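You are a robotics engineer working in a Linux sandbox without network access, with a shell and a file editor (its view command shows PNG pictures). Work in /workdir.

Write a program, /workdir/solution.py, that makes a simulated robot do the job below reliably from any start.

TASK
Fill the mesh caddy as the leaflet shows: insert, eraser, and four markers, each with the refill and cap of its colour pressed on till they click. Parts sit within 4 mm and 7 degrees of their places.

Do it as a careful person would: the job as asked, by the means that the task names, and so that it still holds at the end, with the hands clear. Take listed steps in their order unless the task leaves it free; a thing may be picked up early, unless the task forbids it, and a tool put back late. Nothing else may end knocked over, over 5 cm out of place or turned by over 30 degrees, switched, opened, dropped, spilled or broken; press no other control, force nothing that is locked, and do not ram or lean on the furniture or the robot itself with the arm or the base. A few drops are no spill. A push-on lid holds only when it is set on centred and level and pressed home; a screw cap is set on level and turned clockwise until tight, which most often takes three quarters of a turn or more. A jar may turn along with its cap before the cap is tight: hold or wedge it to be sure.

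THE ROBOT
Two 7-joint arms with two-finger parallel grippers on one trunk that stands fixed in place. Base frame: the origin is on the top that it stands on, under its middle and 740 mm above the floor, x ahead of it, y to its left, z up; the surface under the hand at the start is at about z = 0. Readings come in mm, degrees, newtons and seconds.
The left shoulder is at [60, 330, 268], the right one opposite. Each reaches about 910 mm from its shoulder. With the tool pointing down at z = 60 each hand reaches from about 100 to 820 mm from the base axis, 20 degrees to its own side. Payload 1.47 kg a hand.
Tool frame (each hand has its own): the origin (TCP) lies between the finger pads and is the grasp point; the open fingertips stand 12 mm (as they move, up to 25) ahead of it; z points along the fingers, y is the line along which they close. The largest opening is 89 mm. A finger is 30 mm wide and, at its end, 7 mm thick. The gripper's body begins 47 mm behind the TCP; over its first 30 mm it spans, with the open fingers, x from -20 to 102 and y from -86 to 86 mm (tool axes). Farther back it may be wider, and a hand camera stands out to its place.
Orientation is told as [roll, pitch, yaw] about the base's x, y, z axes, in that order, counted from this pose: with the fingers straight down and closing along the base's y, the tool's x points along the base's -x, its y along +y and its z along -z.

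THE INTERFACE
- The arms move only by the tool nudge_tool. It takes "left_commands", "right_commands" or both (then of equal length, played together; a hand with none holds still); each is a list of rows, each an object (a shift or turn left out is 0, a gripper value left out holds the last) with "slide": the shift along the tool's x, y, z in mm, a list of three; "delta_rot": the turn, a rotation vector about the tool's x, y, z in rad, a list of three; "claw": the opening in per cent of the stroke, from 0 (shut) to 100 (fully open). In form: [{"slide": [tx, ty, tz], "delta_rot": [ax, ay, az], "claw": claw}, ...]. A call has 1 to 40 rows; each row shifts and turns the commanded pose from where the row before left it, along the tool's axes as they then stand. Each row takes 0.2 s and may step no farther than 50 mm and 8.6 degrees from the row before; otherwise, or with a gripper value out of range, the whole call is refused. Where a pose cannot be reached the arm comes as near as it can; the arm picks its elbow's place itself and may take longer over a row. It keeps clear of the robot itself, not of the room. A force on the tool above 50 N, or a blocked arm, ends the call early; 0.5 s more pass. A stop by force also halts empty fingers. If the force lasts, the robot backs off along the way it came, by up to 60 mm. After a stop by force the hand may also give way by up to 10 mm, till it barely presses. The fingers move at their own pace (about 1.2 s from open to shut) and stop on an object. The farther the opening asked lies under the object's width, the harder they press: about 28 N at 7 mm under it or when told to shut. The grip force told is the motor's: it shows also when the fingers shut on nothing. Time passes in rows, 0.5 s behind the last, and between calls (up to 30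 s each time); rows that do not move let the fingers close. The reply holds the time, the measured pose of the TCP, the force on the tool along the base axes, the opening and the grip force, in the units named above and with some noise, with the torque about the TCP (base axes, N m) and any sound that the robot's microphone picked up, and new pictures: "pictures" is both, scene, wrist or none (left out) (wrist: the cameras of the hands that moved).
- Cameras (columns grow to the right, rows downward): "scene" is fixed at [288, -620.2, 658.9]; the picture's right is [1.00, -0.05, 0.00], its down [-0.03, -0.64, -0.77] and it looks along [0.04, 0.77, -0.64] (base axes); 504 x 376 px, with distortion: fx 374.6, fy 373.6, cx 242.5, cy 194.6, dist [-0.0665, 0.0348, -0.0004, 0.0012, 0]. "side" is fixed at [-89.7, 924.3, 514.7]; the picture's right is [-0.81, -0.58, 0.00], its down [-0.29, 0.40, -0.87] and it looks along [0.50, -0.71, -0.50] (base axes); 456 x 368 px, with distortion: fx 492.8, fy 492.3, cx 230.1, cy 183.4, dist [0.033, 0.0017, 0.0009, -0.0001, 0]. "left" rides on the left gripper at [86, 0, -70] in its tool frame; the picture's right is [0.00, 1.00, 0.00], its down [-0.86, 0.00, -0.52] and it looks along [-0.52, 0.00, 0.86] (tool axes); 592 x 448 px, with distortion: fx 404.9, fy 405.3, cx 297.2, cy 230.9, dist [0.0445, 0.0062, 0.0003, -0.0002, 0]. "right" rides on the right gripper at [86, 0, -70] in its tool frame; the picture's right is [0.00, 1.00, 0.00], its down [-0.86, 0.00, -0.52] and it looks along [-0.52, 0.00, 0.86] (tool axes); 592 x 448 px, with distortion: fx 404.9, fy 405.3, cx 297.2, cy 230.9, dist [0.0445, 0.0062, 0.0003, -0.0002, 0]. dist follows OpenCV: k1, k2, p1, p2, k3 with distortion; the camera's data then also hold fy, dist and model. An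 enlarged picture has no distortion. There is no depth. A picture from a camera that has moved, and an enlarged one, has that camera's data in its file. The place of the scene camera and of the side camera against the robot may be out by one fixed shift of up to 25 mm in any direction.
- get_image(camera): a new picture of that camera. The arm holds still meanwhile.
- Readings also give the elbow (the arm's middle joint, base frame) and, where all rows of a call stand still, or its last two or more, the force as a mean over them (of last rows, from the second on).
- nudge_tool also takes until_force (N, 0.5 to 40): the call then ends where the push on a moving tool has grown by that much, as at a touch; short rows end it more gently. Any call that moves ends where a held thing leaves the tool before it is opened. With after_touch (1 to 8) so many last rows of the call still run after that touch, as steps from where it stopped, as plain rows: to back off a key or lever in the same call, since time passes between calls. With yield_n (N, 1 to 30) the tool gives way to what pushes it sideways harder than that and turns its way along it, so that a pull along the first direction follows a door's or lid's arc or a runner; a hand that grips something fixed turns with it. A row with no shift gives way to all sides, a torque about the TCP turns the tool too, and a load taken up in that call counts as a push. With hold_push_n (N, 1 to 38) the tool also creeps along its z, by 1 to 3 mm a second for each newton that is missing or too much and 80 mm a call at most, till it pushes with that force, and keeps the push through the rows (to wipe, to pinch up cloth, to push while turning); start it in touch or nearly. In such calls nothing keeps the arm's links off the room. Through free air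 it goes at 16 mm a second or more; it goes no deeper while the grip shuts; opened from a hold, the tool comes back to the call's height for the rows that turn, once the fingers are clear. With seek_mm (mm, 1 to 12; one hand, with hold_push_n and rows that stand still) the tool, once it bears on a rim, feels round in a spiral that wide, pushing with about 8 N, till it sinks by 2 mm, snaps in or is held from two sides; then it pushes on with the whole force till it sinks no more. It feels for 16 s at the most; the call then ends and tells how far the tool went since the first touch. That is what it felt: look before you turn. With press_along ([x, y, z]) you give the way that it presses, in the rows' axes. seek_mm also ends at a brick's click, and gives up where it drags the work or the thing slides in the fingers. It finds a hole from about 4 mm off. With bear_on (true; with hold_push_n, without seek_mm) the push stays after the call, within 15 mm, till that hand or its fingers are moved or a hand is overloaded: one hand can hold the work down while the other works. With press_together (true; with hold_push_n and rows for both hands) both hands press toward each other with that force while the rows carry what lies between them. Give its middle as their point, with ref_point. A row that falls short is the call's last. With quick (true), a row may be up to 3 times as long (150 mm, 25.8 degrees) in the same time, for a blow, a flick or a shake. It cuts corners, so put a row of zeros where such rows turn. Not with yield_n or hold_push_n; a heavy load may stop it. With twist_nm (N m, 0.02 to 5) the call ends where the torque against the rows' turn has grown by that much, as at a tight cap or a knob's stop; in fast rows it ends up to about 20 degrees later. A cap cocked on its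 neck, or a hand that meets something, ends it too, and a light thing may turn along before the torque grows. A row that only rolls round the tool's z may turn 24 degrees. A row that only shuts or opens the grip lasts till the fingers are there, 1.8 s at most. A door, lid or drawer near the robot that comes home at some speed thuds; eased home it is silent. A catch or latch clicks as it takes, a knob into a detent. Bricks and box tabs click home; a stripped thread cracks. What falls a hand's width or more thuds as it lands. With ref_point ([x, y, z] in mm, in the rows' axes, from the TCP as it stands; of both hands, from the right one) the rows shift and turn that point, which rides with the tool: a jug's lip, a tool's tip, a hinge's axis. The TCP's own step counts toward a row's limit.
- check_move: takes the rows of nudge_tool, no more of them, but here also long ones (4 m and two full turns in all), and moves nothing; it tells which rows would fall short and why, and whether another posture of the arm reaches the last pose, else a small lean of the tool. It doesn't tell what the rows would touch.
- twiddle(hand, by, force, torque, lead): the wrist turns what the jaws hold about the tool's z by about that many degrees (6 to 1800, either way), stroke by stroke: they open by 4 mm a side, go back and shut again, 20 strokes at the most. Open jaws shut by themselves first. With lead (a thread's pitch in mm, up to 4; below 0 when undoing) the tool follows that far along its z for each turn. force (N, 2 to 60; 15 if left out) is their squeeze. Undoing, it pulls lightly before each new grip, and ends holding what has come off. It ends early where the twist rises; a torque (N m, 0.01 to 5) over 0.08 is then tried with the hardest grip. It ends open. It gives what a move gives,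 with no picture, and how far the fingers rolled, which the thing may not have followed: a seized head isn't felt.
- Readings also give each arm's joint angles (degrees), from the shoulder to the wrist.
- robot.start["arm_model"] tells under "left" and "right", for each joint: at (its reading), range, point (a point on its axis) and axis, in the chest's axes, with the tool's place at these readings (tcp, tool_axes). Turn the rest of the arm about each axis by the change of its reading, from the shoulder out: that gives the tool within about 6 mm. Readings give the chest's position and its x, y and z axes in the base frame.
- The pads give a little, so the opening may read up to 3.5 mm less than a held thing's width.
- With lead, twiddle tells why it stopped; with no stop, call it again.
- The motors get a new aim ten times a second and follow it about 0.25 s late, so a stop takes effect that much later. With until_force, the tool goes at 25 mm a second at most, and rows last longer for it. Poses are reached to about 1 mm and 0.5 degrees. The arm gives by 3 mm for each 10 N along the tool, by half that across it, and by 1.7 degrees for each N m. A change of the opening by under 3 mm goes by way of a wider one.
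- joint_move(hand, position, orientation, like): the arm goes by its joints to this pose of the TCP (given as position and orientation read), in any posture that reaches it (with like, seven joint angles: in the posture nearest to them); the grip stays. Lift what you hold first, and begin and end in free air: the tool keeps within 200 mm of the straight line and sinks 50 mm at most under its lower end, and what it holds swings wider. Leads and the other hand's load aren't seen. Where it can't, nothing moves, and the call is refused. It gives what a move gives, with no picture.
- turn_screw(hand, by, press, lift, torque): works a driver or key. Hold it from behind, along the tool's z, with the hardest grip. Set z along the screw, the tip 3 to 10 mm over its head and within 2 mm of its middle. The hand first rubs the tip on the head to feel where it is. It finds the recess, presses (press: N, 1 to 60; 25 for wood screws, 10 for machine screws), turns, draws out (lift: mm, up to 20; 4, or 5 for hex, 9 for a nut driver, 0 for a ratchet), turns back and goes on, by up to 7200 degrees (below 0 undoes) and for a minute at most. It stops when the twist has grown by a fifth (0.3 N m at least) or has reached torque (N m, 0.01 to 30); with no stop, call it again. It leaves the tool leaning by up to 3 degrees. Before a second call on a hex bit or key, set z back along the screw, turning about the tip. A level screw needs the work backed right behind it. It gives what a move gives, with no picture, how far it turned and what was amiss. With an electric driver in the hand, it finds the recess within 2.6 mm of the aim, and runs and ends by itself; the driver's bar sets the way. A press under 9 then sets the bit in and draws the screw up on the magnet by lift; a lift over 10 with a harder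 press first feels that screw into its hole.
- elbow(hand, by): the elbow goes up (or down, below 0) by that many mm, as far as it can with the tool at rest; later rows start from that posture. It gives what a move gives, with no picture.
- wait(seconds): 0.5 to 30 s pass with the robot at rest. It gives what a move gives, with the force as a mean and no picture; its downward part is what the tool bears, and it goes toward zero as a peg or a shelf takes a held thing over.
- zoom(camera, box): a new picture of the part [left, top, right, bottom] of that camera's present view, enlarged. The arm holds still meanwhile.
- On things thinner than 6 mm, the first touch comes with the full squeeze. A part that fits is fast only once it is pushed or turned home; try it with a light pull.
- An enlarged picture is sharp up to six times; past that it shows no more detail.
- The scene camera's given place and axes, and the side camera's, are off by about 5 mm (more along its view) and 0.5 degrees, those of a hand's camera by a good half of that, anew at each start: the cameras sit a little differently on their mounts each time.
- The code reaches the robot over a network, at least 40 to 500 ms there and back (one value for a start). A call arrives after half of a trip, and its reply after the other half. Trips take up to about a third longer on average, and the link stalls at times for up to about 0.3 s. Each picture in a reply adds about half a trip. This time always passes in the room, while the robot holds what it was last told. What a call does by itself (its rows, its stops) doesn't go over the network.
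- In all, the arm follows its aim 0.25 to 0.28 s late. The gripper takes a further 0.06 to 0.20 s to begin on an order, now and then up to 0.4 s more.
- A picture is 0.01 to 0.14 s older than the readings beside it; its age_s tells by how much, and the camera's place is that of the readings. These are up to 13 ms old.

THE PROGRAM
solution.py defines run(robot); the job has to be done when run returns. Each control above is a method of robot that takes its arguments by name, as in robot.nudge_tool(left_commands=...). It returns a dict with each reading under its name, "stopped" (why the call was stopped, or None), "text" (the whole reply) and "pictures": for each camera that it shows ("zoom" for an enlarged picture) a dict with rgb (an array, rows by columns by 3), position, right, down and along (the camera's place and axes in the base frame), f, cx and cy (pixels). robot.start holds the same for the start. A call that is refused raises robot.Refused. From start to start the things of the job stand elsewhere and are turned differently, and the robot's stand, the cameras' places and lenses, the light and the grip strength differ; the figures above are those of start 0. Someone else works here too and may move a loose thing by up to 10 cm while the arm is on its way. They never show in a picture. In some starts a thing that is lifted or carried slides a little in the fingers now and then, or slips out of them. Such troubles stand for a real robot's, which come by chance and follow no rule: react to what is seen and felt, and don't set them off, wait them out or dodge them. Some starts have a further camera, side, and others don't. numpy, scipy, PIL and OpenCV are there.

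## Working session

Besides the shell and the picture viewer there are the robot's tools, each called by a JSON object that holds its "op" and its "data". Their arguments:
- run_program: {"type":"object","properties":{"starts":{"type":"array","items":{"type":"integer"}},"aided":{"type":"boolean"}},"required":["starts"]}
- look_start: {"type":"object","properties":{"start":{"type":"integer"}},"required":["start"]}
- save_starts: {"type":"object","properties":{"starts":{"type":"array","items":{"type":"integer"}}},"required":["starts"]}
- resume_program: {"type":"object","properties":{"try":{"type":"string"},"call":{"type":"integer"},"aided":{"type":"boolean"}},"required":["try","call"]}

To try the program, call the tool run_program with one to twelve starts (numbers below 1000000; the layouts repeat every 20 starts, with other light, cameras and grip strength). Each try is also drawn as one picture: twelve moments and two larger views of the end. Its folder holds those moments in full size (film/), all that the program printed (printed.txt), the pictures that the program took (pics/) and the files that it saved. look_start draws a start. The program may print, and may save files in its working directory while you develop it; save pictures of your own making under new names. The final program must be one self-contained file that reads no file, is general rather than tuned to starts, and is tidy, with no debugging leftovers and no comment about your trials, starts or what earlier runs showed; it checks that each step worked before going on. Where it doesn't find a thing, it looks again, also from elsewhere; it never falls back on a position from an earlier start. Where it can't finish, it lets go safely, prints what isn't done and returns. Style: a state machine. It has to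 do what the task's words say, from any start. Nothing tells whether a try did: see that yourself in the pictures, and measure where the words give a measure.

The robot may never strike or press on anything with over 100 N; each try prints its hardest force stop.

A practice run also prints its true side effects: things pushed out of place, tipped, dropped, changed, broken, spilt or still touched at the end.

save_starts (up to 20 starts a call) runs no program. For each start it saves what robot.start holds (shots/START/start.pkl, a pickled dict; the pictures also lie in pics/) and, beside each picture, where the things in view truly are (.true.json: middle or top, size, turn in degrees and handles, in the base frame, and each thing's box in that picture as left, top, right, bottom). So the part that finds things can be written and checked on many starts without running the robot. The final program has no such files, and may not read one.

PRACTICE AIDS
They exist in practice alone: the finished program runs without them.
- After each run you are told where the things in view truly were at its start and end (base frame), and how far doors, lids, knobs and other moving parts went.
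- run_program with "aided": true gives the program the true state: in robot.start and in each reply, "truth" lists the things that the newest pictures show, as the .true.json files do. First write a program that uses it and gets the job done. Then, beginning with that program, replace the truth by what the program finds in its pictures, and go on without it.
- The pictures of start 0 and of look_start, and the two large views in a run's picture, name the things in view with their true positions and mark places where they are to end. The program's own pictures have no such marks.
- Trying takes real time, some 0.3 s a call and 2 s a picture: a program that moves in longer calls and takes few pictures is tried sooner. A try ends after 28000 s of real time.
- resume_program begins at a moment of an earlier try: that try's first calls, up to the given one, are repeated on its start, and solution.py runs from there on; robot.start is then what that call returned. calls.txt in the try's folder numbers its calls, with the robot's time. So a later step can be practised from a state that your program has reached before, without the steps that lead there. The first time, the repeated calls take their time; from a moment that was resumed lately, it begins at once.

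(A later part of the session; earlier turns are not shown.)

{"op": "run_program", "data": {"starts": [400,401,403,404,406,411,412,414,415,417,418,419], "aided": true}}

```text
start 400: the program ran to its end; ended at 1939 s after 1132 calls; force stops 0; side effects: none; picture: runs/034_start400/film.png
truly, at the start (base frame, mm): mesh caddy middle [378.0, 79.0, 22.0], turned 40.0 degrees; pen insert middle [274.0, -200.0, 26.0], turned 177.0 degrees; board eraser middle [378.0, 556.0, 16.0], turned 22.0 degrees; black marker barrel middle [359.0, 315.0, 10.0], turned 102.0 degrees; red marker barrel middle [304.0, 459.0, 10.0], turned 106.0 degrees; blue marker barrel middle [294.0, 234.0, 10.0], turned 67.0 degrees; green marker barrel middle [266.0, 378.0, 10.0], turned 87.0 degrees; black refill middle [451.0, -144.0, 51.0], turned -85.0 degrees; black pen cap middle [222.0, 140.0, 23.0], turned 90.0 degrees; red refill middle [444.0, -60.0, 51.0], turned -85.0 degrees; red pen cap middle [237.0, 68.0, 23.0], turned -52.0 degrees; blue refill middle [455.0, -186.0, 51.0], turned -85.0 degrees; blue pen cap middle [388.0, -273.0, 23.0], turned -37.0 degrees; green refill middle [448.0, -102.0, 51.0], turned -85.0 degrees; green pen cap middle [126.0, 34.0, 23.0], turned -62.0 degrees; refill rack middle [449.0, -123.0, 18.0], turned -85.0 degrees
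truly, at the end (base frame, mm): mesh caddy middle [378.0, 79.0, 22.0], turned 40.0 degrees; pen insert middle [358.0, 104.0, 30.0], turned -140.0 degrees; board eraser middle [397.0, 57.0, 20.0], turned -140.0 degrees; black marker barrel middle [316.0, 69.0, 52.0], turned 86.0 degrees; red marker barrel middle [345.0, 93.0, 52.0], turned 82.0 degrees; blue marker barrel middle [371.0, 116.0, 52.0], turned 101.0 degrees; green marker barrel middle [398.0, 140.0, 52.0], turned 144.0 degrees; black refill middle [316.0, 69.0, 80.0], turned -51.0 degrees; black pen cap middle [316.0, 69.0, 112.0], turned 70.0 degrees; red refill middle [345.0, 93.0, 80.0], turned -66.0 degrees; red pen cap middle [345.0, 93.0, 112.0], turned -178.0 degrees; blue refill middle [371.0, 116.0, 80.0], turned -140.0 degrees; blue pen cap middle [371.0, 116.0, 112.0], turned 46.0 degrees; green refill middle [398.0, 140.0, 80.0], turned 37.0 degrees; green pen cap middle [398.0, 140.0, 112.0], turned -35.0 degrees
Setback: injected drop.
Setback: the insert is not in the caddy.
Setback: the insert is not where it was.
Setback: injected drop.
Setback: the blue cap is not in the blue barrel.
Setback: injected drop.
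Setback: the eraser is not in the caddy.
The caddy is filled.

start 401: the program ran to its end; ended at 2220 s after 1369 calls; force stops 0; side effects: none; picture: runs/034_start401/film.png
truly, at the start (base frame, mm): mesh caddy middle [361.0, -16.0, 22.0], turned 44.0 degrees; pen insert middle [375.0, -240.0, 26.0], turned 77.0 degrees; board eraser middle [171.0, 399.0, 16.0], turned -180.0 degrees; black marker barrel middle [265.0, 211.0, 10.0], turned 101.0 degrees; red marker barrel middle [324.0, 338.0, 10.0], turned 113.0 degrees; blue marker barrel middle [208.0, 139.0, 10.0], turned 89.0 degrees; green marker barrel middle [398.0, 188.0, 10.0], turned 88.0 degrees; black refill middle [259.0, -274.0, 51.0], turned -82.0 degrees; black pen cap middle [193.0, -274.0, 23.0], turned -93.0 degrees; red refill middle [247.0, -191.0, 51.0], turned -82.0 degrees; red pen cap middle [77.0, -197.0, 23.0], turned 76.0 degrees; blue refill middle [265.0, -315.0, 51.0], turned -82.0 degrees; blue pen cap middle [171.0, 13.0, 23.0], turned 94.0 degrees; green refill middle [253.0, -232.0, 51.0], turned -82.0 degrees; green pen cap middle [389.0, -444.0, 23.0], turned -116.0 degrees; index card box middle [585.0, -440.0, 45.0], turned -95.0 degrees
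truly, at the end (base frame, mm): mesh caddy middle [360.0, -17.0, 22.0], turned 44.0 degrees; pen insert middle [338.0, 6.0, 30.0], turned 45.0 degrees; board eraser middle [171.0, 399.0, 16.0], turned -180.0 degrees; black marker barrel middle [299.0, -31.0, 52.0], turned -152.0 degrees; red marker barrel middle [324.0, -7.0, 52.0], turned -125.0 degrees; blue marker barrel middle [351.0, 20.0, 52.0], turned -121.0 degrees; green marker barrel middle [376.0, 44.0, 52.0], turned -91.0 degrees; black refill middle [299.0, -31.0, 80.0], turned -45.0 degrees; black pen cap middle [193.0, -274.0, 23.0], turned -93.0 degrees; red refill middle [324.0, -7.0, 80.0], turned -62.0 degrees; red pen cap middle [239.0, 78.0, 11.0], turned 90.0 degrees; blue refill middle [351.0, 20.0, 80.0], turned -30.0 degrees; blue pen cap middle [351.0, 20.0, 112.0], turned 91.0 degrees; green refill middle [376.0, 44.0, 80.0], turned -121.0 degrees; green pen cap middle [376.0, 44.0, 112.0], turned -27.0 degrees
Setback: injected drop.
Setback: the insert is not in the caddy.
Setback: the fingers met something at the insert.
Setback: the right hand met something on its way down.
Setback: the fingers met something at the insert.
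Setback: injected drop.
Setback: the red cap is not in the red barrel.
Setback: the red cap is not in the fingers.
Setback: the red cap is not in the fingers.
Setback: the red cap is not in the fingers.
Setback: the red cap is not in the fingers.
Setback: the red cap is not in the fingers.
Setback: the right arm finds no way to the work.
Setback: the right arm finds no way to the work.
Not done: black cap, red cap, eraser.

start 403: the program ran to its end; ended at 1719 s after 1041 calls; force stops 0; side effects: none; picture: runs/034_start403/film.png
truly, at the start (base frame, mm): mesh caddy middle [351.0, -39.0, 22.0], turned 89.0 degrees; pen insert middle [492.0, -247.0, 26.0], turned -91.0 degrees; board eraser middle [468.0, 170.0, 16.0], turned 68.0 degrees; black marker barrel middle [352.0, 218.0, 10.0], turned 83.0 degrees; red marker barrel middle [320.0, 345.0, 10.0], turned 81.0 degrees; blue marker barrel middle [268.0, 95.0, 10.0], turned 113.0 degrees; green marker barrel middle [222.0, 212.0, 10.0], turned 68.0 degrees; black refill middle [348.0, -300.0, 51.0], turned -95.0 degrees; black pen cap middle [171.0, -387.0, 23.0], turned -178.0 degrees; red refill middle [355.0, -216.0, 51.0], turned -95.0 degrees; red pen cap middle [183.0, 4.0, 23.0], turned 138.0 degrees; blue refill middle [345.0, -342.0, 51.0], turned -95.0 degrees; blue pen cap middle [220.0, -280.0, 23.0], turned -97.0 degrees; green refill middle [352.0, -258.0, 51.0], turned -95.0 degrees; green pen cap middle [248.0, -106.0, 23.0], turned -172.0 degrees; refill rack middle [350.0, -279.0, 18.0], turned -95.0 degrees
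truly, at the end (base frame, mm): mesh caddy middle [351.0, -39.0, 22.0], turned 89.0 degrees; pen insert middle [318.0, -39.0, 30.0], turned -91.0 degrees; board eraser middle [380.0, -41.0, 20.0], turned 89.0 degrees; black marker barrel middle [317.0, -93.0, 52.0], turned -136.0 degrees; red marker barrel middle [318.0, -57.0, 52.0], turned -107.0 degrees; blue marker barrel middle [319.0, -20.0, 52.0], turned -106.0 degrees; green marker barrel middle [320.0, 14.0, 52.0], turned -62.0 degrees; black refill middle [317.0, -93.0, 80.0], turned -47.0 degrees; black pen cap middle [317.0, -93.0, 112.0], turned 133.0 degrees; red refill middle [318.0, -57.0, 80.0], turned -68.0 degrees; red pen cap middle [318.0, -57.0, 112.0], turned 155.0 degrees; blue refill middle [319.0, -20.0, 80.0], turned -91.0 degrees; blue pen cap middle [319.0, -20.0, 112.0], turned -23.0 degrees; green refill middle [320.0, 14.0, 80.0], turned -93.0 degrees; green pen cap middle [320.0, 14.0, 112.0], turned 142.0 degrees
Setback: injected drop.
Setback: the insert is not in the caddy.
Setback: the black refill is not home in the black barrel.
Setback: injected drop.
Setback: the red cap is not home in the red barrel.
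Setback: injected drop.
Setback: the eraser is not in the caddy.
The caddy is filled.

start 404: the program ran to its end; ended at 1993 s after 1196 calls; force stops 0; side effects: none; picture: runs/034_start404/film.png
truly, at the start (base frame, mm): mesh caddy middle [270.0, 8.0, 22.0], turned 82.0 degrees; pen insert middle [467.0, -136.0, 26.0], turned 89.0 degrees; board eraser middle [486.0, 26.0, 16.0], turned 127.0 degrees; black marker barrel middle [346.0, 202.0, 10.0], turned 90.0 degrees; red marker barrel middle [417.0, 377.0, 10.0], turned 68.0 degrees; blue marker barrel middle [357.0, 148.0, 10.0], turned 90.0 degrees; green marker barrel middle [351.0, 268.0, 10.0], turned 72.0 degrees; black refill middle [349.0, -229.0, 51.0], turned -93.0 degrees; black pen cap middle [109.0, -133.0, 23.0], turned -28.0 degrees; red refill middle [354.0, -145.0, 51.0], turned -93.0 degrees; red pen cap middle [274.0, -280.0, 23.0], turned -83.0 degrees; blue refill middle [347.0, -271.0, 51.0], turned -93.0 degrees; blue pen cap middle [322.0, -441.0, 23.0], turned -79.0 degrees; green refill middle [351.0, -187.0, 51.0], turned -93.0 degrees; green pen cap middle [280.0, -323.0, 23.0], turned 88.0 degrees; refill rack middle [350.0, -208.0, 18.0], turned -93.0 degrees
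truly, at the end (base frame, mm): mesh caddy middle [270.0, 8.0, 22.0], turned 82.0 degrees; pen insert middle [237.0, 11.0, 30.0], turned 82.0 degrees; board eraser middle [298.0, 5.0, 20.0], turned 82.0 degrees; black marker barrel middle [231.0, -42.0, 52.0], turned -157.0 degrees; red marker barrel middle [235.0, -6.0, 52.0], turned -111.0 degrees; blue marker barrel middle [239.0, 30.0, 52.0], turned -128.0 degrees; green marker barrel middle [245.0, 66.0, 52.0], turned -127.0 degrees; black refill middle [231.0, -42.0, 80.0], turned -50.0 degrees; black pen cap middle [231.0, -42.0, 112.0], turned -5.0 degrees; red refill middle [235.0, -6.0, 80.0], turned -55.0 degrees; red pen cap middle [235.0, -6.0, 112.0], turned -17.0 degrees; blue refill middle [239.0, 30.0, 80.0], turned -96.0 degrees; blue pen cap middle [239.0, 30.0, 112.0], turned 16.0 degrees; green refill middle [245.0, 66.0, 80.0], turned -97.0 degrees; green pen cap middle [245.0, 66.0, 112.0], turned -56.0 degrees
Setback: injected drop.
Setback: the insert is not in the caddy.
Setback: injected drop.
Setback: the green cap is not in the green barrel.
Setback: injected drop.
Setback: the eraser is not in the caddy.
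The caddy is filled.

start 406: the program ran to its end; ended at 1718 s after 1061 calls; force stops 0; side effects: none; picture: runs/034_start406/film.png
truly, at the start (base frame, mm): mesh caddy middle [382.0, -21.0, 22.0], turned -78.0 degrees; pen insert middle [447.0, -259.0, 26.0], turned -86.0 degrees; board eraser middle [511.0, 240.0, 16.0], turned 61.0 degrees; black marker barrel middle [265.0, 220.0, 10.0], turned 101.0 degrees; red marker barrel middle [287.0, 361.0, 10.0], turned 113.0 degrees; blue marker barrel middle [216.0, 116.0, 10.0], turned 75.0 degrees; green marker barrel middle [325.0, 288.0, 10.0], turned 75.0 degrees; black refill middle [350.0, -266.0, 51.0], turned -90.0 degrees; black pen cap middle [167.0, -296.0, 23.0], turned 107.0 degrees; red refill middle [350.0, -182.0, 51.0], turned -90.0 degrees; red pen cap middle [178.0, -224.0, 23.0], turned 118.0 degrees; blue refill middle [350.0, -308.0, 51.0], turned -90.0 degrees; blue pen cap middle [285.0, -273.0, 23.0], turned 56.0 degrees; green refill middle [350.0, -224.0, 51.0], turned -90.0 degrees; green pen cap middle [440.0, -142.0, 23.0], turned -16.0 degrees; refill rack middle [350.0, -245.0, 18.0], turned -90.0 degrees
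truly, at the end (base frame, mm): mesh caddy middle [381.0, -21.0, 22.0], turned -78.0 degrees; pen insert middle [412.0, -14.0, 30.0], turned -78.0 degrees; board eraser middle [353.0, -27.0, 20.0], turned -78.0 degrees; black marker barrel middle [402.0, 39.0, 52.0], turned -93.0 degrees; red marker barrel middle [409.0, 4.0, 52.0], turned -92.0 degrees; blue marker barrel middle [415.0, -31.0, 52.0], turned -92.0 degrees; green marker barrel middle [424.0, -66.0, 52.0], turned -93.0 degrees; black refill middle [402.0, 39.0, 80.0], turned -80.0 degrees; black pen cap middle [402.0, 39.0, 112.0], turned 145.0 degrees; red refill middle [409.0, 4.0, 80.0], turned -76.0 degrees; red pen cap middle [409.0, 4.0, 112.0], turned -1.0 degrees; blue refill middle [415.0, -31.0, 80.0], turned -46.0 degrees; blue pen cap middle [415.0, -31.0, 112.0], turned -23.0 degrees; green refill middle [424.0, -66.0, 80.0], turned -62.0 degrees; green pen cap middle [424.0, -66.0, 112.0], turned -17.0 degrees
Setback: injected drop.
Setback: the insert is not in the caddy.
Setback: injected drop.
Setback: the black cap is not in the black barrel.
Setback: injected drop.
Setback: the eraser is not in the caddy.
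Setback: a move of the left hand ended early.
Setback: the eraser is not in the caddy.
The caddy is filled.

start 411: the program ran to its end; ended at 1868 s after 1075 calls; force stops 0; side effects: none; picture: runs/034_start411/film.png
truly, at the start (base frame, mm): mesh caddy middle [352.0, -66.0, 22.0], turned 166.0 degrees; pen insert middle [439.0, -271.0, 26.0], turned 59.0 degrees; board eraser middle [134.0, 68.0, 16.0], turned -145.0 degrees; black marker barrel middle [275.0, 106.0, 10.0], turned 84.0 degrees; red marker barrel middle [257.0, 243.0, 10.0], turned 103.0 degrees; blue marker barrel middle [433.0, 69.0, 10.0], turned 77.0 degrees; green marker barrel middle [389.0, 168.0, 10.0], turned 106.0 degrees; black refill middle [326.0, -303.0, 51.0], turned -91.0 degrees; black pen cap middle [235.0, -392.0, 23.0], turned -147.0 degrees; red refill middle [327.0, -219.0, 51.0], turned -91.0 degrees; red pen cap middle [112.0, -420.0, 23.0], turned 45.0 degrees; blue refill middle [326.0, -345.0, 51.0], turned -91.0 degrees; blue pen cap middle [420.0, -498.0, 23.0], turned -44.0 degrees; green refill middle [326.0, -261.0, 51.0], turned -91.0 degrees; green pen cap middle [196.0, -111.0, 23.0], turned 55.0 degrees; refill rack middle [326.0, -282.0, 18.0], turned -91.0 degrees
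truly, at the end (base frame, mm): mesh caddy middle [351.0, -66.0, 22.0], turned 166.0 degrees; pen insert middle [344.0, -98.0, 30.0], turned -14.0 degrees; board eraser middle [357.0, -40.0, 20.0], turned 166.0 degrees; black marker barrel middle [395.0, -112.0, 52.0], turned 30.0 degrees; red marker barrel middle [361.0, -101.0, 52.0], turned 15.0 degrees; blue marker barrel middle [328.0, -93.0, 52.0], turned 2.0 degrees; green marker barrel middle [291.0, -84.0, 52.0], turned 14.0 degrees; black refill middle [395.0, -112.0, 80.0], turned -16.0 degrees; black pen cap middle [395.0, -112.0, 112.0], turned -144.0 degrees; red refill middle [361.0, -101.0, 80.0], turned -15.0 degrees; red pen cap middle [361.0, -101.0, 112.0], turned 95.0 degrees; blue refill middle [328.0, -93.0, 80.0], turned -89.0 degrees; blue pen cap middle [328.0, -93.0, 112.0], turned 61.0 degrees; green refill middle [291.0, -84.0, 80.0], turned -106.0 degrees; green pen cap middle [291.0, -84.0, 112.0], turned 158.0 degrees
Setback: a move of the right hand ended early.
Setback: the insert is not in the caddy.
Setback: injected drop.
Setback: the insert is not in the caddy.
Setback: injected drop.
Setback: the red cap is not in the red barrel.
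Setback: injected drop.
Setback: the eraser is not in the caddy.
The caddy is filled.

start 412: the program ran to its end; ended at 1671 s after 1022 calls; force stops 0; side effects: none; picture: runs/034_start412/film.png
truly, at the start (base frame, mm): mesh caddy middle [355.0, 30.0, 22.0], turned -152.0 degrees; pen insert middle [75.0, -155.0, 26.0], turned -91.0 degrees; board eraser middle [370.0, 426.0, 16.0], turned -6.0 degrees; black marker barrel middle [332.0, 208.0, 10.0], turned 98.0 degrees; red marker barrel middle [239.0, 339.0, 10.0], turned 112.0 degrees; blue marker barrel middle [371.0, 160.0, 10.0], turned 88.0 degrees; green marker barrel middle [451.0, 288.0, 10.0], turned 90.0 degrees; black refill middle [269.0, -229.0, 51.0], turned -88.0 degrees; black pen cap middle [443.0, -126.0, 23.0], turned 18.0 degrees; red refill middle [266.0, -145.0, 51.0], turned -88.0 degrees; red pen cap middle [394.0, -124.0, 23.0], turned -89.0 degrees; blue refill middle [271.0, -271.0, 51.0], turned -88.0 degrees; blue pen cap middle [161.0, 144.0, 23.0], turned -31.0 degrees; green refill middle [268.0, -187.0, 51.0], turned -88.0 degrees; green pen cap middle [190.0, -265.0, 23.0], turned -131.0 degrees; leaflet middle [614.0, -11.0, 133.0], turned -90.0 degrees
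truly, at the end (base frame, mm): mesh caddy middle [355.0, 30.0, 22.0], turned -152.0 degrees; pen insert middle [370.0, 1.0, 30.0], turned 28.0 degrees; board eraser middle [342.0, 56.0, 20.0], turned 27.0 degrees; black marker barrel middle [418.0, 26.0, 52.0], turned 72.0 degrees; red marker barrel middle [386.0, 10.0, 52.0], turned 41.0 degrees; blue marker barrel middle [355.0, -7.0, 52.0], turned 43.0 degrees; green marker barrel middle [323.0, -25.0, 52.0], turned 29.0 degrees; black refill middle [418.0, 26.0, 80.0], turned -139.0 degrees; black pen cap middle [418.0, 26.0, 112.0], turned -13.0 degrees; red refill middle [386.0, 10.0, 80.0], turned -107.0 degrees; red pen cap middle [386.0, 10.0, 112.0], turned -91.0 degrees; blue refill middle [355.0, -7.0, 80.0], turned -77.0 degrees; blue pen cap middle [355.0, -7.0, 112.0], turned 59.0 degrees; green refill middle [323.0, -25.0, 80.0], turned -91.0 degrees; green pen cap middle [323.0, -25.0, 112.0], turned 39.0 degrees
Setback: injected drop.
Setback: the insert is not in the caddy.
Setback: injected drop.
Setback: the blue cap is not in the blue barrel.
Setback: the right arm finds no way to the work.
Setback: injected drop.
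Setback: the eraser is not in the caddy.
The caddy is filled.

start 414: the program ran to its end; ended at 708 s after 337 calls; force stops 0; side effects: none; picture: runs/034_start414/film.png
truly, at the start (base frame, mm): mesh caddy middle [363.0, 37.0, 22.0], turned 106.0 degrees; pen insert middle [371.0, -191.0, 26.0], turned 10.0 degrees; board eraser middle [424.0, 380.0, 16.0], turned -123.0 degrees; black marker barrel middle [400.0, 180.0, 10.0], turned 99.0 degrees; red marker barrel middle [234.0, 405.0, 10.0], turned 87.0 degrees; blue marker barrel middle [270.0, 250.0, 10.0], turned 73.0 degrees; green marker barrel middle [300.0, 321.0, 10.0], turned 107.0 degrees; black refill middle [219.0, -88.0, 51.0], turned -87.0 degrees; black pen cap middle [230.0, -373.0, 23.0], turned 159.0 degrees; red refill middle [214.0, -5.0, 51.0], turned -87.0 degrees; red pen cap middle [271.0, 174.0, 23.0], turned 4.0 degrees; blue refill middle [221.0, -130.0, 51.0], turned -87.0 degrees; blue pen cap middle [256.0, -305.0, 23.0], turned 42.0 degrees; green refill middle [217.0, -47.0, 51.0], turned -87.0 degrees; green pen cap middle [75.0, -167.0, 23.0], turned -69.0 degrees; leaflet middle [595.0, 122.0, 133.0], turned -89.0 degrees
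truly, at the end (base frame, mm): mesh caddy middle [363.0, 37.0, 22.0], turned 106.0 degrees; pen insert middle [552.0, -110.0, 28.0], turned 17.0 degrees; board eraser middle [424.0, 380.0, 16.0], turned -123.0 degrees; black marker barrel middle [400.0, 180.0, 10.0], turned 99.0 degrees; red marker barrel middle [234.0, 405.0, 10.0], turned 87.0 degrees; blue marker barrel middle [270.0, 250.0, 10.0], turned 73.0 degrees; green marker barrel middle [300.0, 321.0, 10.0], turned 107.0 degrees; black refill middle [219.0, -88.0, 51.0], turned -87.0 degrees; black pen cap middle [230.0, -373.0, 23.0], turned 159.0 degrees; red refill middle [214.0, -5.0, 51.0], turned -87.0 degrees; red pen cap middle [271.0, 174.0, 23.0], turned 4.0 degrees; blue refill middle [221.0, -130.0, 51.0], turned -87.0 degrees; blue pen cap middle [256.0, -305.0, 23.0], turned 42.0 degrees; green refill middle [217.0, -47.0, 51.0], turned -87.0 degrees; green pen cap middle [75.0, -167.0, 23.0], turned -69.0 degrees
Setback: injected drop.
Setback: the insert is not in the caddy.
Setback: the right arm was stopped on its way.
Setback: the insert is not in the caddy.
Setback: there is no way to take and seat the insert.
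Setback: there is no way to take and seat the insert.
Setback: there is no way to take and seat the insert.
Setback: there is no way to take and seat the insert.
Setback: there is no way to take and seat the insert.
Not done: insert, black barrel, red barrel, blue barrel, green barrel, black refill, red refill, blue refill, green refill, black cap, red cap, blue cap, green cap, eraser.

start 415: the program ran to its end; ended at 2036 s after 1145 calls; force stops 0; side effects: none; picture: runs/034_start415/film.png
truly, at the start (base frame, mm): mesh caddy middle [325.0, -1.0, 22.0], turned 147.0 degrees; pen insert middle [407.0, -220.0, 26.0], turned 77.0 degrees; board eraser middle [288.0, 428.0, 16.0], turned 153.0 degrees; black marker barrel middle [461.0, 255.0, 10.0], turned 135.0 degrees; red marker barrel middle [332.0, 336.0, 10.0], turned 72.0 degrees; blue marker barrel middle [346.0, 171.0, 10.0], turned 112.0 degrees; green marker barrel middle [225.0, 167.0, 10.0], turned 94.0 degrees; black refill middle [288.0, -271.0, 51.0], turned -97.0 degrees; black pen cap middle [545.0, -305.0, 23.0], turned -5.0 degrees; red refill middle [298.0, -187.0, 51.0], turned -97.0 degrees; red pen cap middle [99.0, -87.0, 23.0], turned -162.0 degrees; blue refill middle [283.0, -312.0, 51.0], turned -97.0 degrees; blue pen cap middle [477.0, -213.0, 23.0], turned -88.0 degrees; green refill middle [293.0, -229.0, 51.0], turned -97.0 degrees; green pen cap middle [154.0, -237.0, 23.0], turned 32.0 degrees; refill rack middle [290.0, -250.0, 18.0], turned -97.0 degrees
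truly, at the end (base frame, mm): mesh caddy middle [325.0, -1.0, 22.0], turned 147.0 degrees; pen insert middle [306.0, -28.0, 30.0], turned 148.0 degrees; board eraser middle [341.0, 24.0, 20.0], turned 147.0 degrees; black marker barrel middle [353.0, -57.0, 52.0], turned -109.0 degrees; red marker barrel middle [323.0, -38.0, 52.0], turned 12.0 degrees; blue marker barrel middle [292.0, -18.0, 52.0], turned 42.0 degrees; green marker barrel middle [260.0, 1.0, 52.0], turned -17.0 degrees; black refill middle [353.0, -57.0, 80.0], turned -16.0 degrees; black pen cap middle [353.0, -57.0, 112.0], turned 118.0 degrees; red refill middle [323.0, -38.0, 80.0], turned -41.0 degrees; red pen cap middle [323.0, -38.0, 112.0], turned -165.0 degrees; blue refill middle [292.0, -18.0, 80.0], turned 41.0 degrees; blue pen cap middle [292.0, -18.0, 112.0], turned -77.0 degrees; green refill middle [260.0, 1.0, 80.0], turned 13.0 degrees; green pen cap middle [260.0, 1.0, 112.0], turned 120.0 degrees
Setback: injected drop.
Setback: the insert is not in the caddy.
Setback: a move of the right hand ended early.
Setback: the insert is not in the caddy.
Setback: injected drop.
Setback: the black cap is not in the black barrel.
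Setback: injected drop.
Setback: the eraser is not in the caddy.
The caddy is filled.

start 417: the program ran to its end; ended at 2252 s after 1429 calls; force stops 0; side effects: none; picture: runs/034_start417/film.png
truly, at the start (base frame, mm): mesh caddy middle [378.0, 34.0, 22.0], turned -86.0 degrees; pen insert middle [233.0, -284.0, 26.0], turned -37.0 degrees; board eraser middle [203.0, 166.0, 16.0], turned -111.0 degrees; black marker barrel middle [437.0, 222.0, 10.0], turned 133.0 degrees; red marker barrel middle [311.0, 366.0, 10.0], turned 62.0 degrees; blue marker barrel middle [312.0, 157.0, 10.0], turned 90.0 degrees; green marker barrel middle [314.0, 231.0, 10.0], turned 83.0 degrees; black refill middle [378.0, -278.0, 51.0], turned -71.0 degrees; black pen cap middle [478.0, -69.0, 23.0], turned 62.0 degrees; red refill middle [351.0, -199.0, 51.0], turned -71.0 degrees; red pen cap middle [202.0, -179.0, 23.0], turned -40.0 degrees; blue refill middle [391.0, -318.0, 51.0], turned -71.0 degrees; blue pen cap middle [261.0, -26.0, 23.0], turned -12.0 degrees; green refill middle [365.0, -238.0, 51.0], turned -71.0 degrees; green pen cap middle [372.0, -93.0, 23.0], turned -24.0 degrees; refill rack middle [371.0, -258.0, 18.0], turned -71.0 degrees
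truly, at the end (base frame, mm): mesh caddy middle [378.0, 35.0, 22.0], turned -86.0 degrees; pen insert middle [409.0, 37.0, 30.0], turned 94.0 degrees; board eraser middle [207.0, 33.0, 16.0], turned -118.0 degrees; black marker barrel middle [406.0, 91.0, 52.0], turned -100.0 degrees; red marker barrel middle [409.0, 54.0, 52.0], turned -102.0 degrees; blue marker barrel middle [411.0, 19.0, 52.0], turned -100.0 degrees; green marker barrel middle [413.0, -17.0, 52.0], turned 63.0 degrees; black refill middle [406.0, 91.0, 80.0], turned -100.0 degrees; black pen cap middle [406.0, 91.0, 112.0], turned -131.0 degrees; red refill middle [409.0, 54.0, 80.0], turned -82.0 degrees; red pen cap middle [409.0, 54.0, 112.0], turned -164.0 degrees; blue refill middle [411.0, 19.0, 80.0], turned -27.0 degrees; blue pen cap middle [411.0, 19.0, 112.0], turned -68.0 degrees; green refill middle [413.0, -17.0, 80.0], turned -41.0 degrees; green pen cap middle [413.0, -17.0, 112.0], turned -25.0 degrees
Setback: injected drop.
Setback: the insert is not in the caddy.
Setback: injected drop.
Setback: the green cap is not in the green barrel.
Setback: injected drop.
Setback: the eraser is not in the caddy.
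Setback: the eraser is nowhere to be seen.
Setback: the eraser is nowhere to be seen.
Setback: the eraser is nowhere to be seen.
Setback: the eraser is nowhere to be seen.
Setback: the eraser is nowhere to be seen.
Setback: the eraser is nowhere to be seen.
Setback: the eraser is nowhere to be seen.
Not done: eraser.

start 418: the program ran to its end; ended at 2044 s after 1256 calls; force stops 0; side effects: none; picture: runs/034_start418/film.png
truly, at the start (base frame, mm): mesh caddy middle [390.0, 5.0, 22.0], turned -92.0 degrees; pen insert middle [464.0, -257.0, 26.0], turned -97.0 degrees; board eraser middle [449.0, 336.0, 16.0], turned -93.0 degrees; black marker barrel middle [305.0, 218.0, 10.0], turned 104.0 degrees; red marker barrel middle [292.0, 333.0, 10.0], turned 103.0 degrees; blue marker barrel middle [425.0, 165.0, 10.0], turned 66.0 degrees; green marker barrel middle [260.0, 278.0, 10.0], turned 89.0 degrees; black refill middle [328.0, -235.0, 51.0], turned -74.0 degrees; black pen cap middle [213.0, -370.0, 23.0], turned -52.0 degrees; red refill middle [304.0, -154.0, 51.0], turned -74.0 degrees; red pen cap middle [267.0, 20.0, 23.0], turned 73.0 degrees; blue refill middle [340.0, -275.0, 51.0], turned -74.0 degrees; blue pen cap middle [217.0, 29.0, 23.0], turned 170.0 degrees; green refill middle [316.0, -195.0, 51.0], turned -74.0 degrees; green pen cap middle [418.0, -122.0, 23.0], turned 174.0 degrees; refill rack middle [322.0, -215.0, 18.0], turned -74.0 degrees
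truly, at the end (base frame, mm): mesh caddy middle [390.0, 5.0, 22.0], turned -92.0 degrees; pen insert middle [421.0, 4.0, 30.0], turned -92.0 degrees; board eraser middle [361.0, 6.0, 20.0], turned -92.0 degrees; black marker barrel middle [424.0, 58.0, 52.0], turned -108.0 degrees; red marker barrel middle [423.0, 22.0, 52.0], turned -107.0 degrees; blue marker barrel middle [422.0, -14.0, 52.0], turned -48.0 degrees; green marker barrel middle [419.0, -51.0, 52.0], turned 27.0 degrees; black refill middle [424.0, 58.0, 80.0], turned -92.0 degrees; black pen cap middle [424.0, 58.0, 112.0], turned 67.0 degrees; red refill middle [423.0, 22.0, 80.0], turned -90.0 degrees; red pen cap middle [423.0, 22.0, 112.0], turned -69.0 degrees; blue refill middle [422.0, -14.0, 80.0], turned -48.0 degrees; blue pen cap middle [422.0, -14.0, 112.0], turned -171.0 degrees; green refill middle [419.0, -51.0, 80.0], turned -63.0 degrees; green pen cap middle [419.0, -51.0, 112.0], turned 138.0 degrees
Setback: injected drop.
Setback: the insert is not in the caddy.
Setback: injected drop.
Setback: the blue cap is not in the blue barrel.
Setback: injected drop.
Setback: the eraser is not in the caddy.
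The caddy is filled.

start 419: the program ran to its end; ended at 1716 s after 1033 calls; force stops 0; side effects: none; picture: runs/034_start419/film.png
truly, at the start (base frame, mm): mesh caddy middle [340.0, 25.0, 22.0], turned 33.0 degrees; pen insert middle [470.0, -328.0, 26.0], turned -57.0 degrees; board eraser middle [479.0, 427.0, 16.0], turned -107.0 degrees; black marker barrel middle [367.0, 252.0, 10.0], turned 97.0 degrees; red marker barrel middle [337.0, 419.0, 10.0], turned 78.0 degrees; blue marker barrel middle [268.0, 185.0, 10.0], turned 93.0 degrees; green marker barrel middle [283.0, 324.0, 10.0], turned 86.0 degrees; black refill middle [343.0, -261.0, 51.0], turned -99.0 degrees; black pen cap middle [178.0, -31.0, 23.0], turned 135.0 degrees; red refill middle [356.0, -178.0, 51.0], turned -99.0 degrees; red pen cap middle [79.0, -188.0, 23.0], turned 135.0 degrees; blue refill middle [336.0, -302.0, 51.0], turned -99.0 degrees; blue pen cap middle [267.0, -261.0, 23.0], turned 73.0 degrees; green refill middle [349.0, -219.0, 51.0], turned -99.0 degrees; green pen cap middle [259.0, -132.0, 23.0], turned 170.0 degrees; leaflet middle [598.0, 57.0, 133.0], turned -80.0 degrees
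truly, at the end (base frame, mm): mesh caddy middle [340.0, 25.0, 22.0], turned 33.0 degrees; pen insert middle [323.0, 52.0, 30.0], turned 33.0 degrees; board eraser middle [355.0, 1.0, 20.0], turned -146.0 degrees; black marker barrel middle [277.0, 23.0, 52.0], turned 124.0 degrees; red marker barrel middle [308.0, 42.0, 52.0], turned 78.0 degrees; blue marker barrel middle [338.0, 62.0, 52.0], turned 79.0 degrees; green marker barrel middle [367.0, 81.0, 52.0], turned 155.0 degrees; black refill middle [277.0, 23.0, 80.0], turned -57.0 degrees; black pen cap middle [277.0, 23.0, 112.0], turned 170.0 degrees; red refill middle [308.0, 42.0, 80.0], turned -66.0 degrees; red pen cap middle [308.0, 42.0, 112.0], turned 110.0 degrees; blue refill middle [338.0, 62.0, 80.0], turned 35.0 degrees; blue pen cap middle [338.0, 62.0, 112.0], turned -102.0 degrees; green refill middle [367.0, 81.0, 80.0], turned -145.0 degrees; green pen cap middle [367.0, 81.0, 112.0], turned 158.0 degrees
Setback: injected drop.
Setback: the insert is not in the caddy.
Setback: injected drop.
Setback: the blue cap is not in the blue barrel.
Setback: injected drop.
Setback: the eraser is not in the caddy.
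The caddy is filled.
```

```bash
cd /workdir && ls && cat build.sh && diff -r src src_033 && echo same; wc -l src/* good_033.py solution.py; ls runs | tail -30
```

```text
__pycache__
an_moves.py
build.sh
cal1.py
cal_right0.npy
check.py
data.py
dev.py
dims.py
dry.py
dry2.py
ed.py
endcheck.py
explore_base.py
good_026.py
good_028.py
good_033.py
kin0.py
lib0.py
m1.py
m2.py
mkresume.py
mock.py
mont.py
mounts.pkl
pics
probe_base.py
rect.py
remix.py
rep.py
runs
shots
show.py
solution.py
src
src_028
src_033
src_pre032
start0
summ.py
t1.py
t10.py
t11.py
t12.py
t13.py
t14.py
t15.py
t16.py
t17.py
t18.py
t19.py
t2.py
t20.py
t21.py
t22.py
t23.py
t24.py
t25.py
t26.py
t27.py
t28.py
t29.py
t3.py
t30.py
t31.py
t32.py
t33.py
t34.py
t4.py
t5.py
t6.py
t7.py
t8.py
t9.py
v
#!/bin/sh
cd /workdir; cat src/p1_geometry.py src/p2_vision.py src/p3_motion.py src/p4_desk.py src/p5_job.py "$@" > solution.py; python3 -m py_compile solution.py
diff -r src/x_drop.py src_033/x_drop.py
4c4
< _DROPS = {}; _DROP_KINDS = ('cap',)
---
> _DROPS = {}; _DROP_KINDS = ('barrel', 'refill', 'cap')
   268 src/p1_geometry.py
   446 src/p2_vision.py
   391 src/p3_motion.py
   317 src/p4_desk.py
   590 src/p5_job.py
    26 src/x_collect.py
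    19 src/x_drop.py
    97 src/x_log.py
    10 src/x_probe.py
    32 src/x_snap.py
  2012 good_033.py
  2160 solution.py
  6368 total
032_start309
032_start310
032_start312
032_start313
032_start316
032_start319
033_start25001
033_start26002
033_start27003
033_start28005
033_start29007
033_start30008
033_start31009
033_start32010
033_start33012
033_start34013
033_start35016
033_start36019
034_start400
034_start401
034_start403
034_start404
034_start406
034_start411
034_start412
034_start414
034_start415
034_start417
034_start418
034_start419
```

```bash
cd /workdir && ./build.sh && cmp solution.py good_033.py && echo clean
ls runs/034_start401 runs/034_start417; wc -l runs/034_start401/log.txt runs/034_start417/log.txt; cat rep.py | head -40
```

```text
clean
runs/034_start401:
calls.txt
film
film.png
log.txt
pics
printed.txt
snaps.pkl
solution.py
views.pkl

runs/034_start417:
calls.txt
film
film.png
log.txt
pics
printed.txt
snaps.pkl
solution.py
views.pkl
  491 runs/034_start401/log.txt
  515 runs/034_start417/log.txt
 1006 total
"""rep.py RUN: one short block per start"""
import sys,glob,re
for d in sorted(glob.glob(f'/workdir/runs/{sys.argv[1]}_start*'),key=lambda p:int(p.split('start')[-1])):
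    try: L=open(d+'/log.txt').read().splitlines()
    except OSError: continue
    states=[l for l in L if l.startswith('#')]
    print('==',d.split('/')[-1],states[-1][:40],'refused',sum('REFUSED' in l for l in L),'odd',sum('ODD' in l for l in L),'misses',sum(' lower ' in l and 'misses=0' not in l for l in L))
    last=''
    for l in L:
        if l.startswith('#'): last=' '.join(l.split()[:1]+l.split()[3:7])
        elif 'TROUBLE' in l or 'Error' in l or 'held thing left' in l or ('heard=' in l and 'heard=None' not in l and 'heard=snap' not in l): print('  ',last,'|',l.strip()[:130])
```

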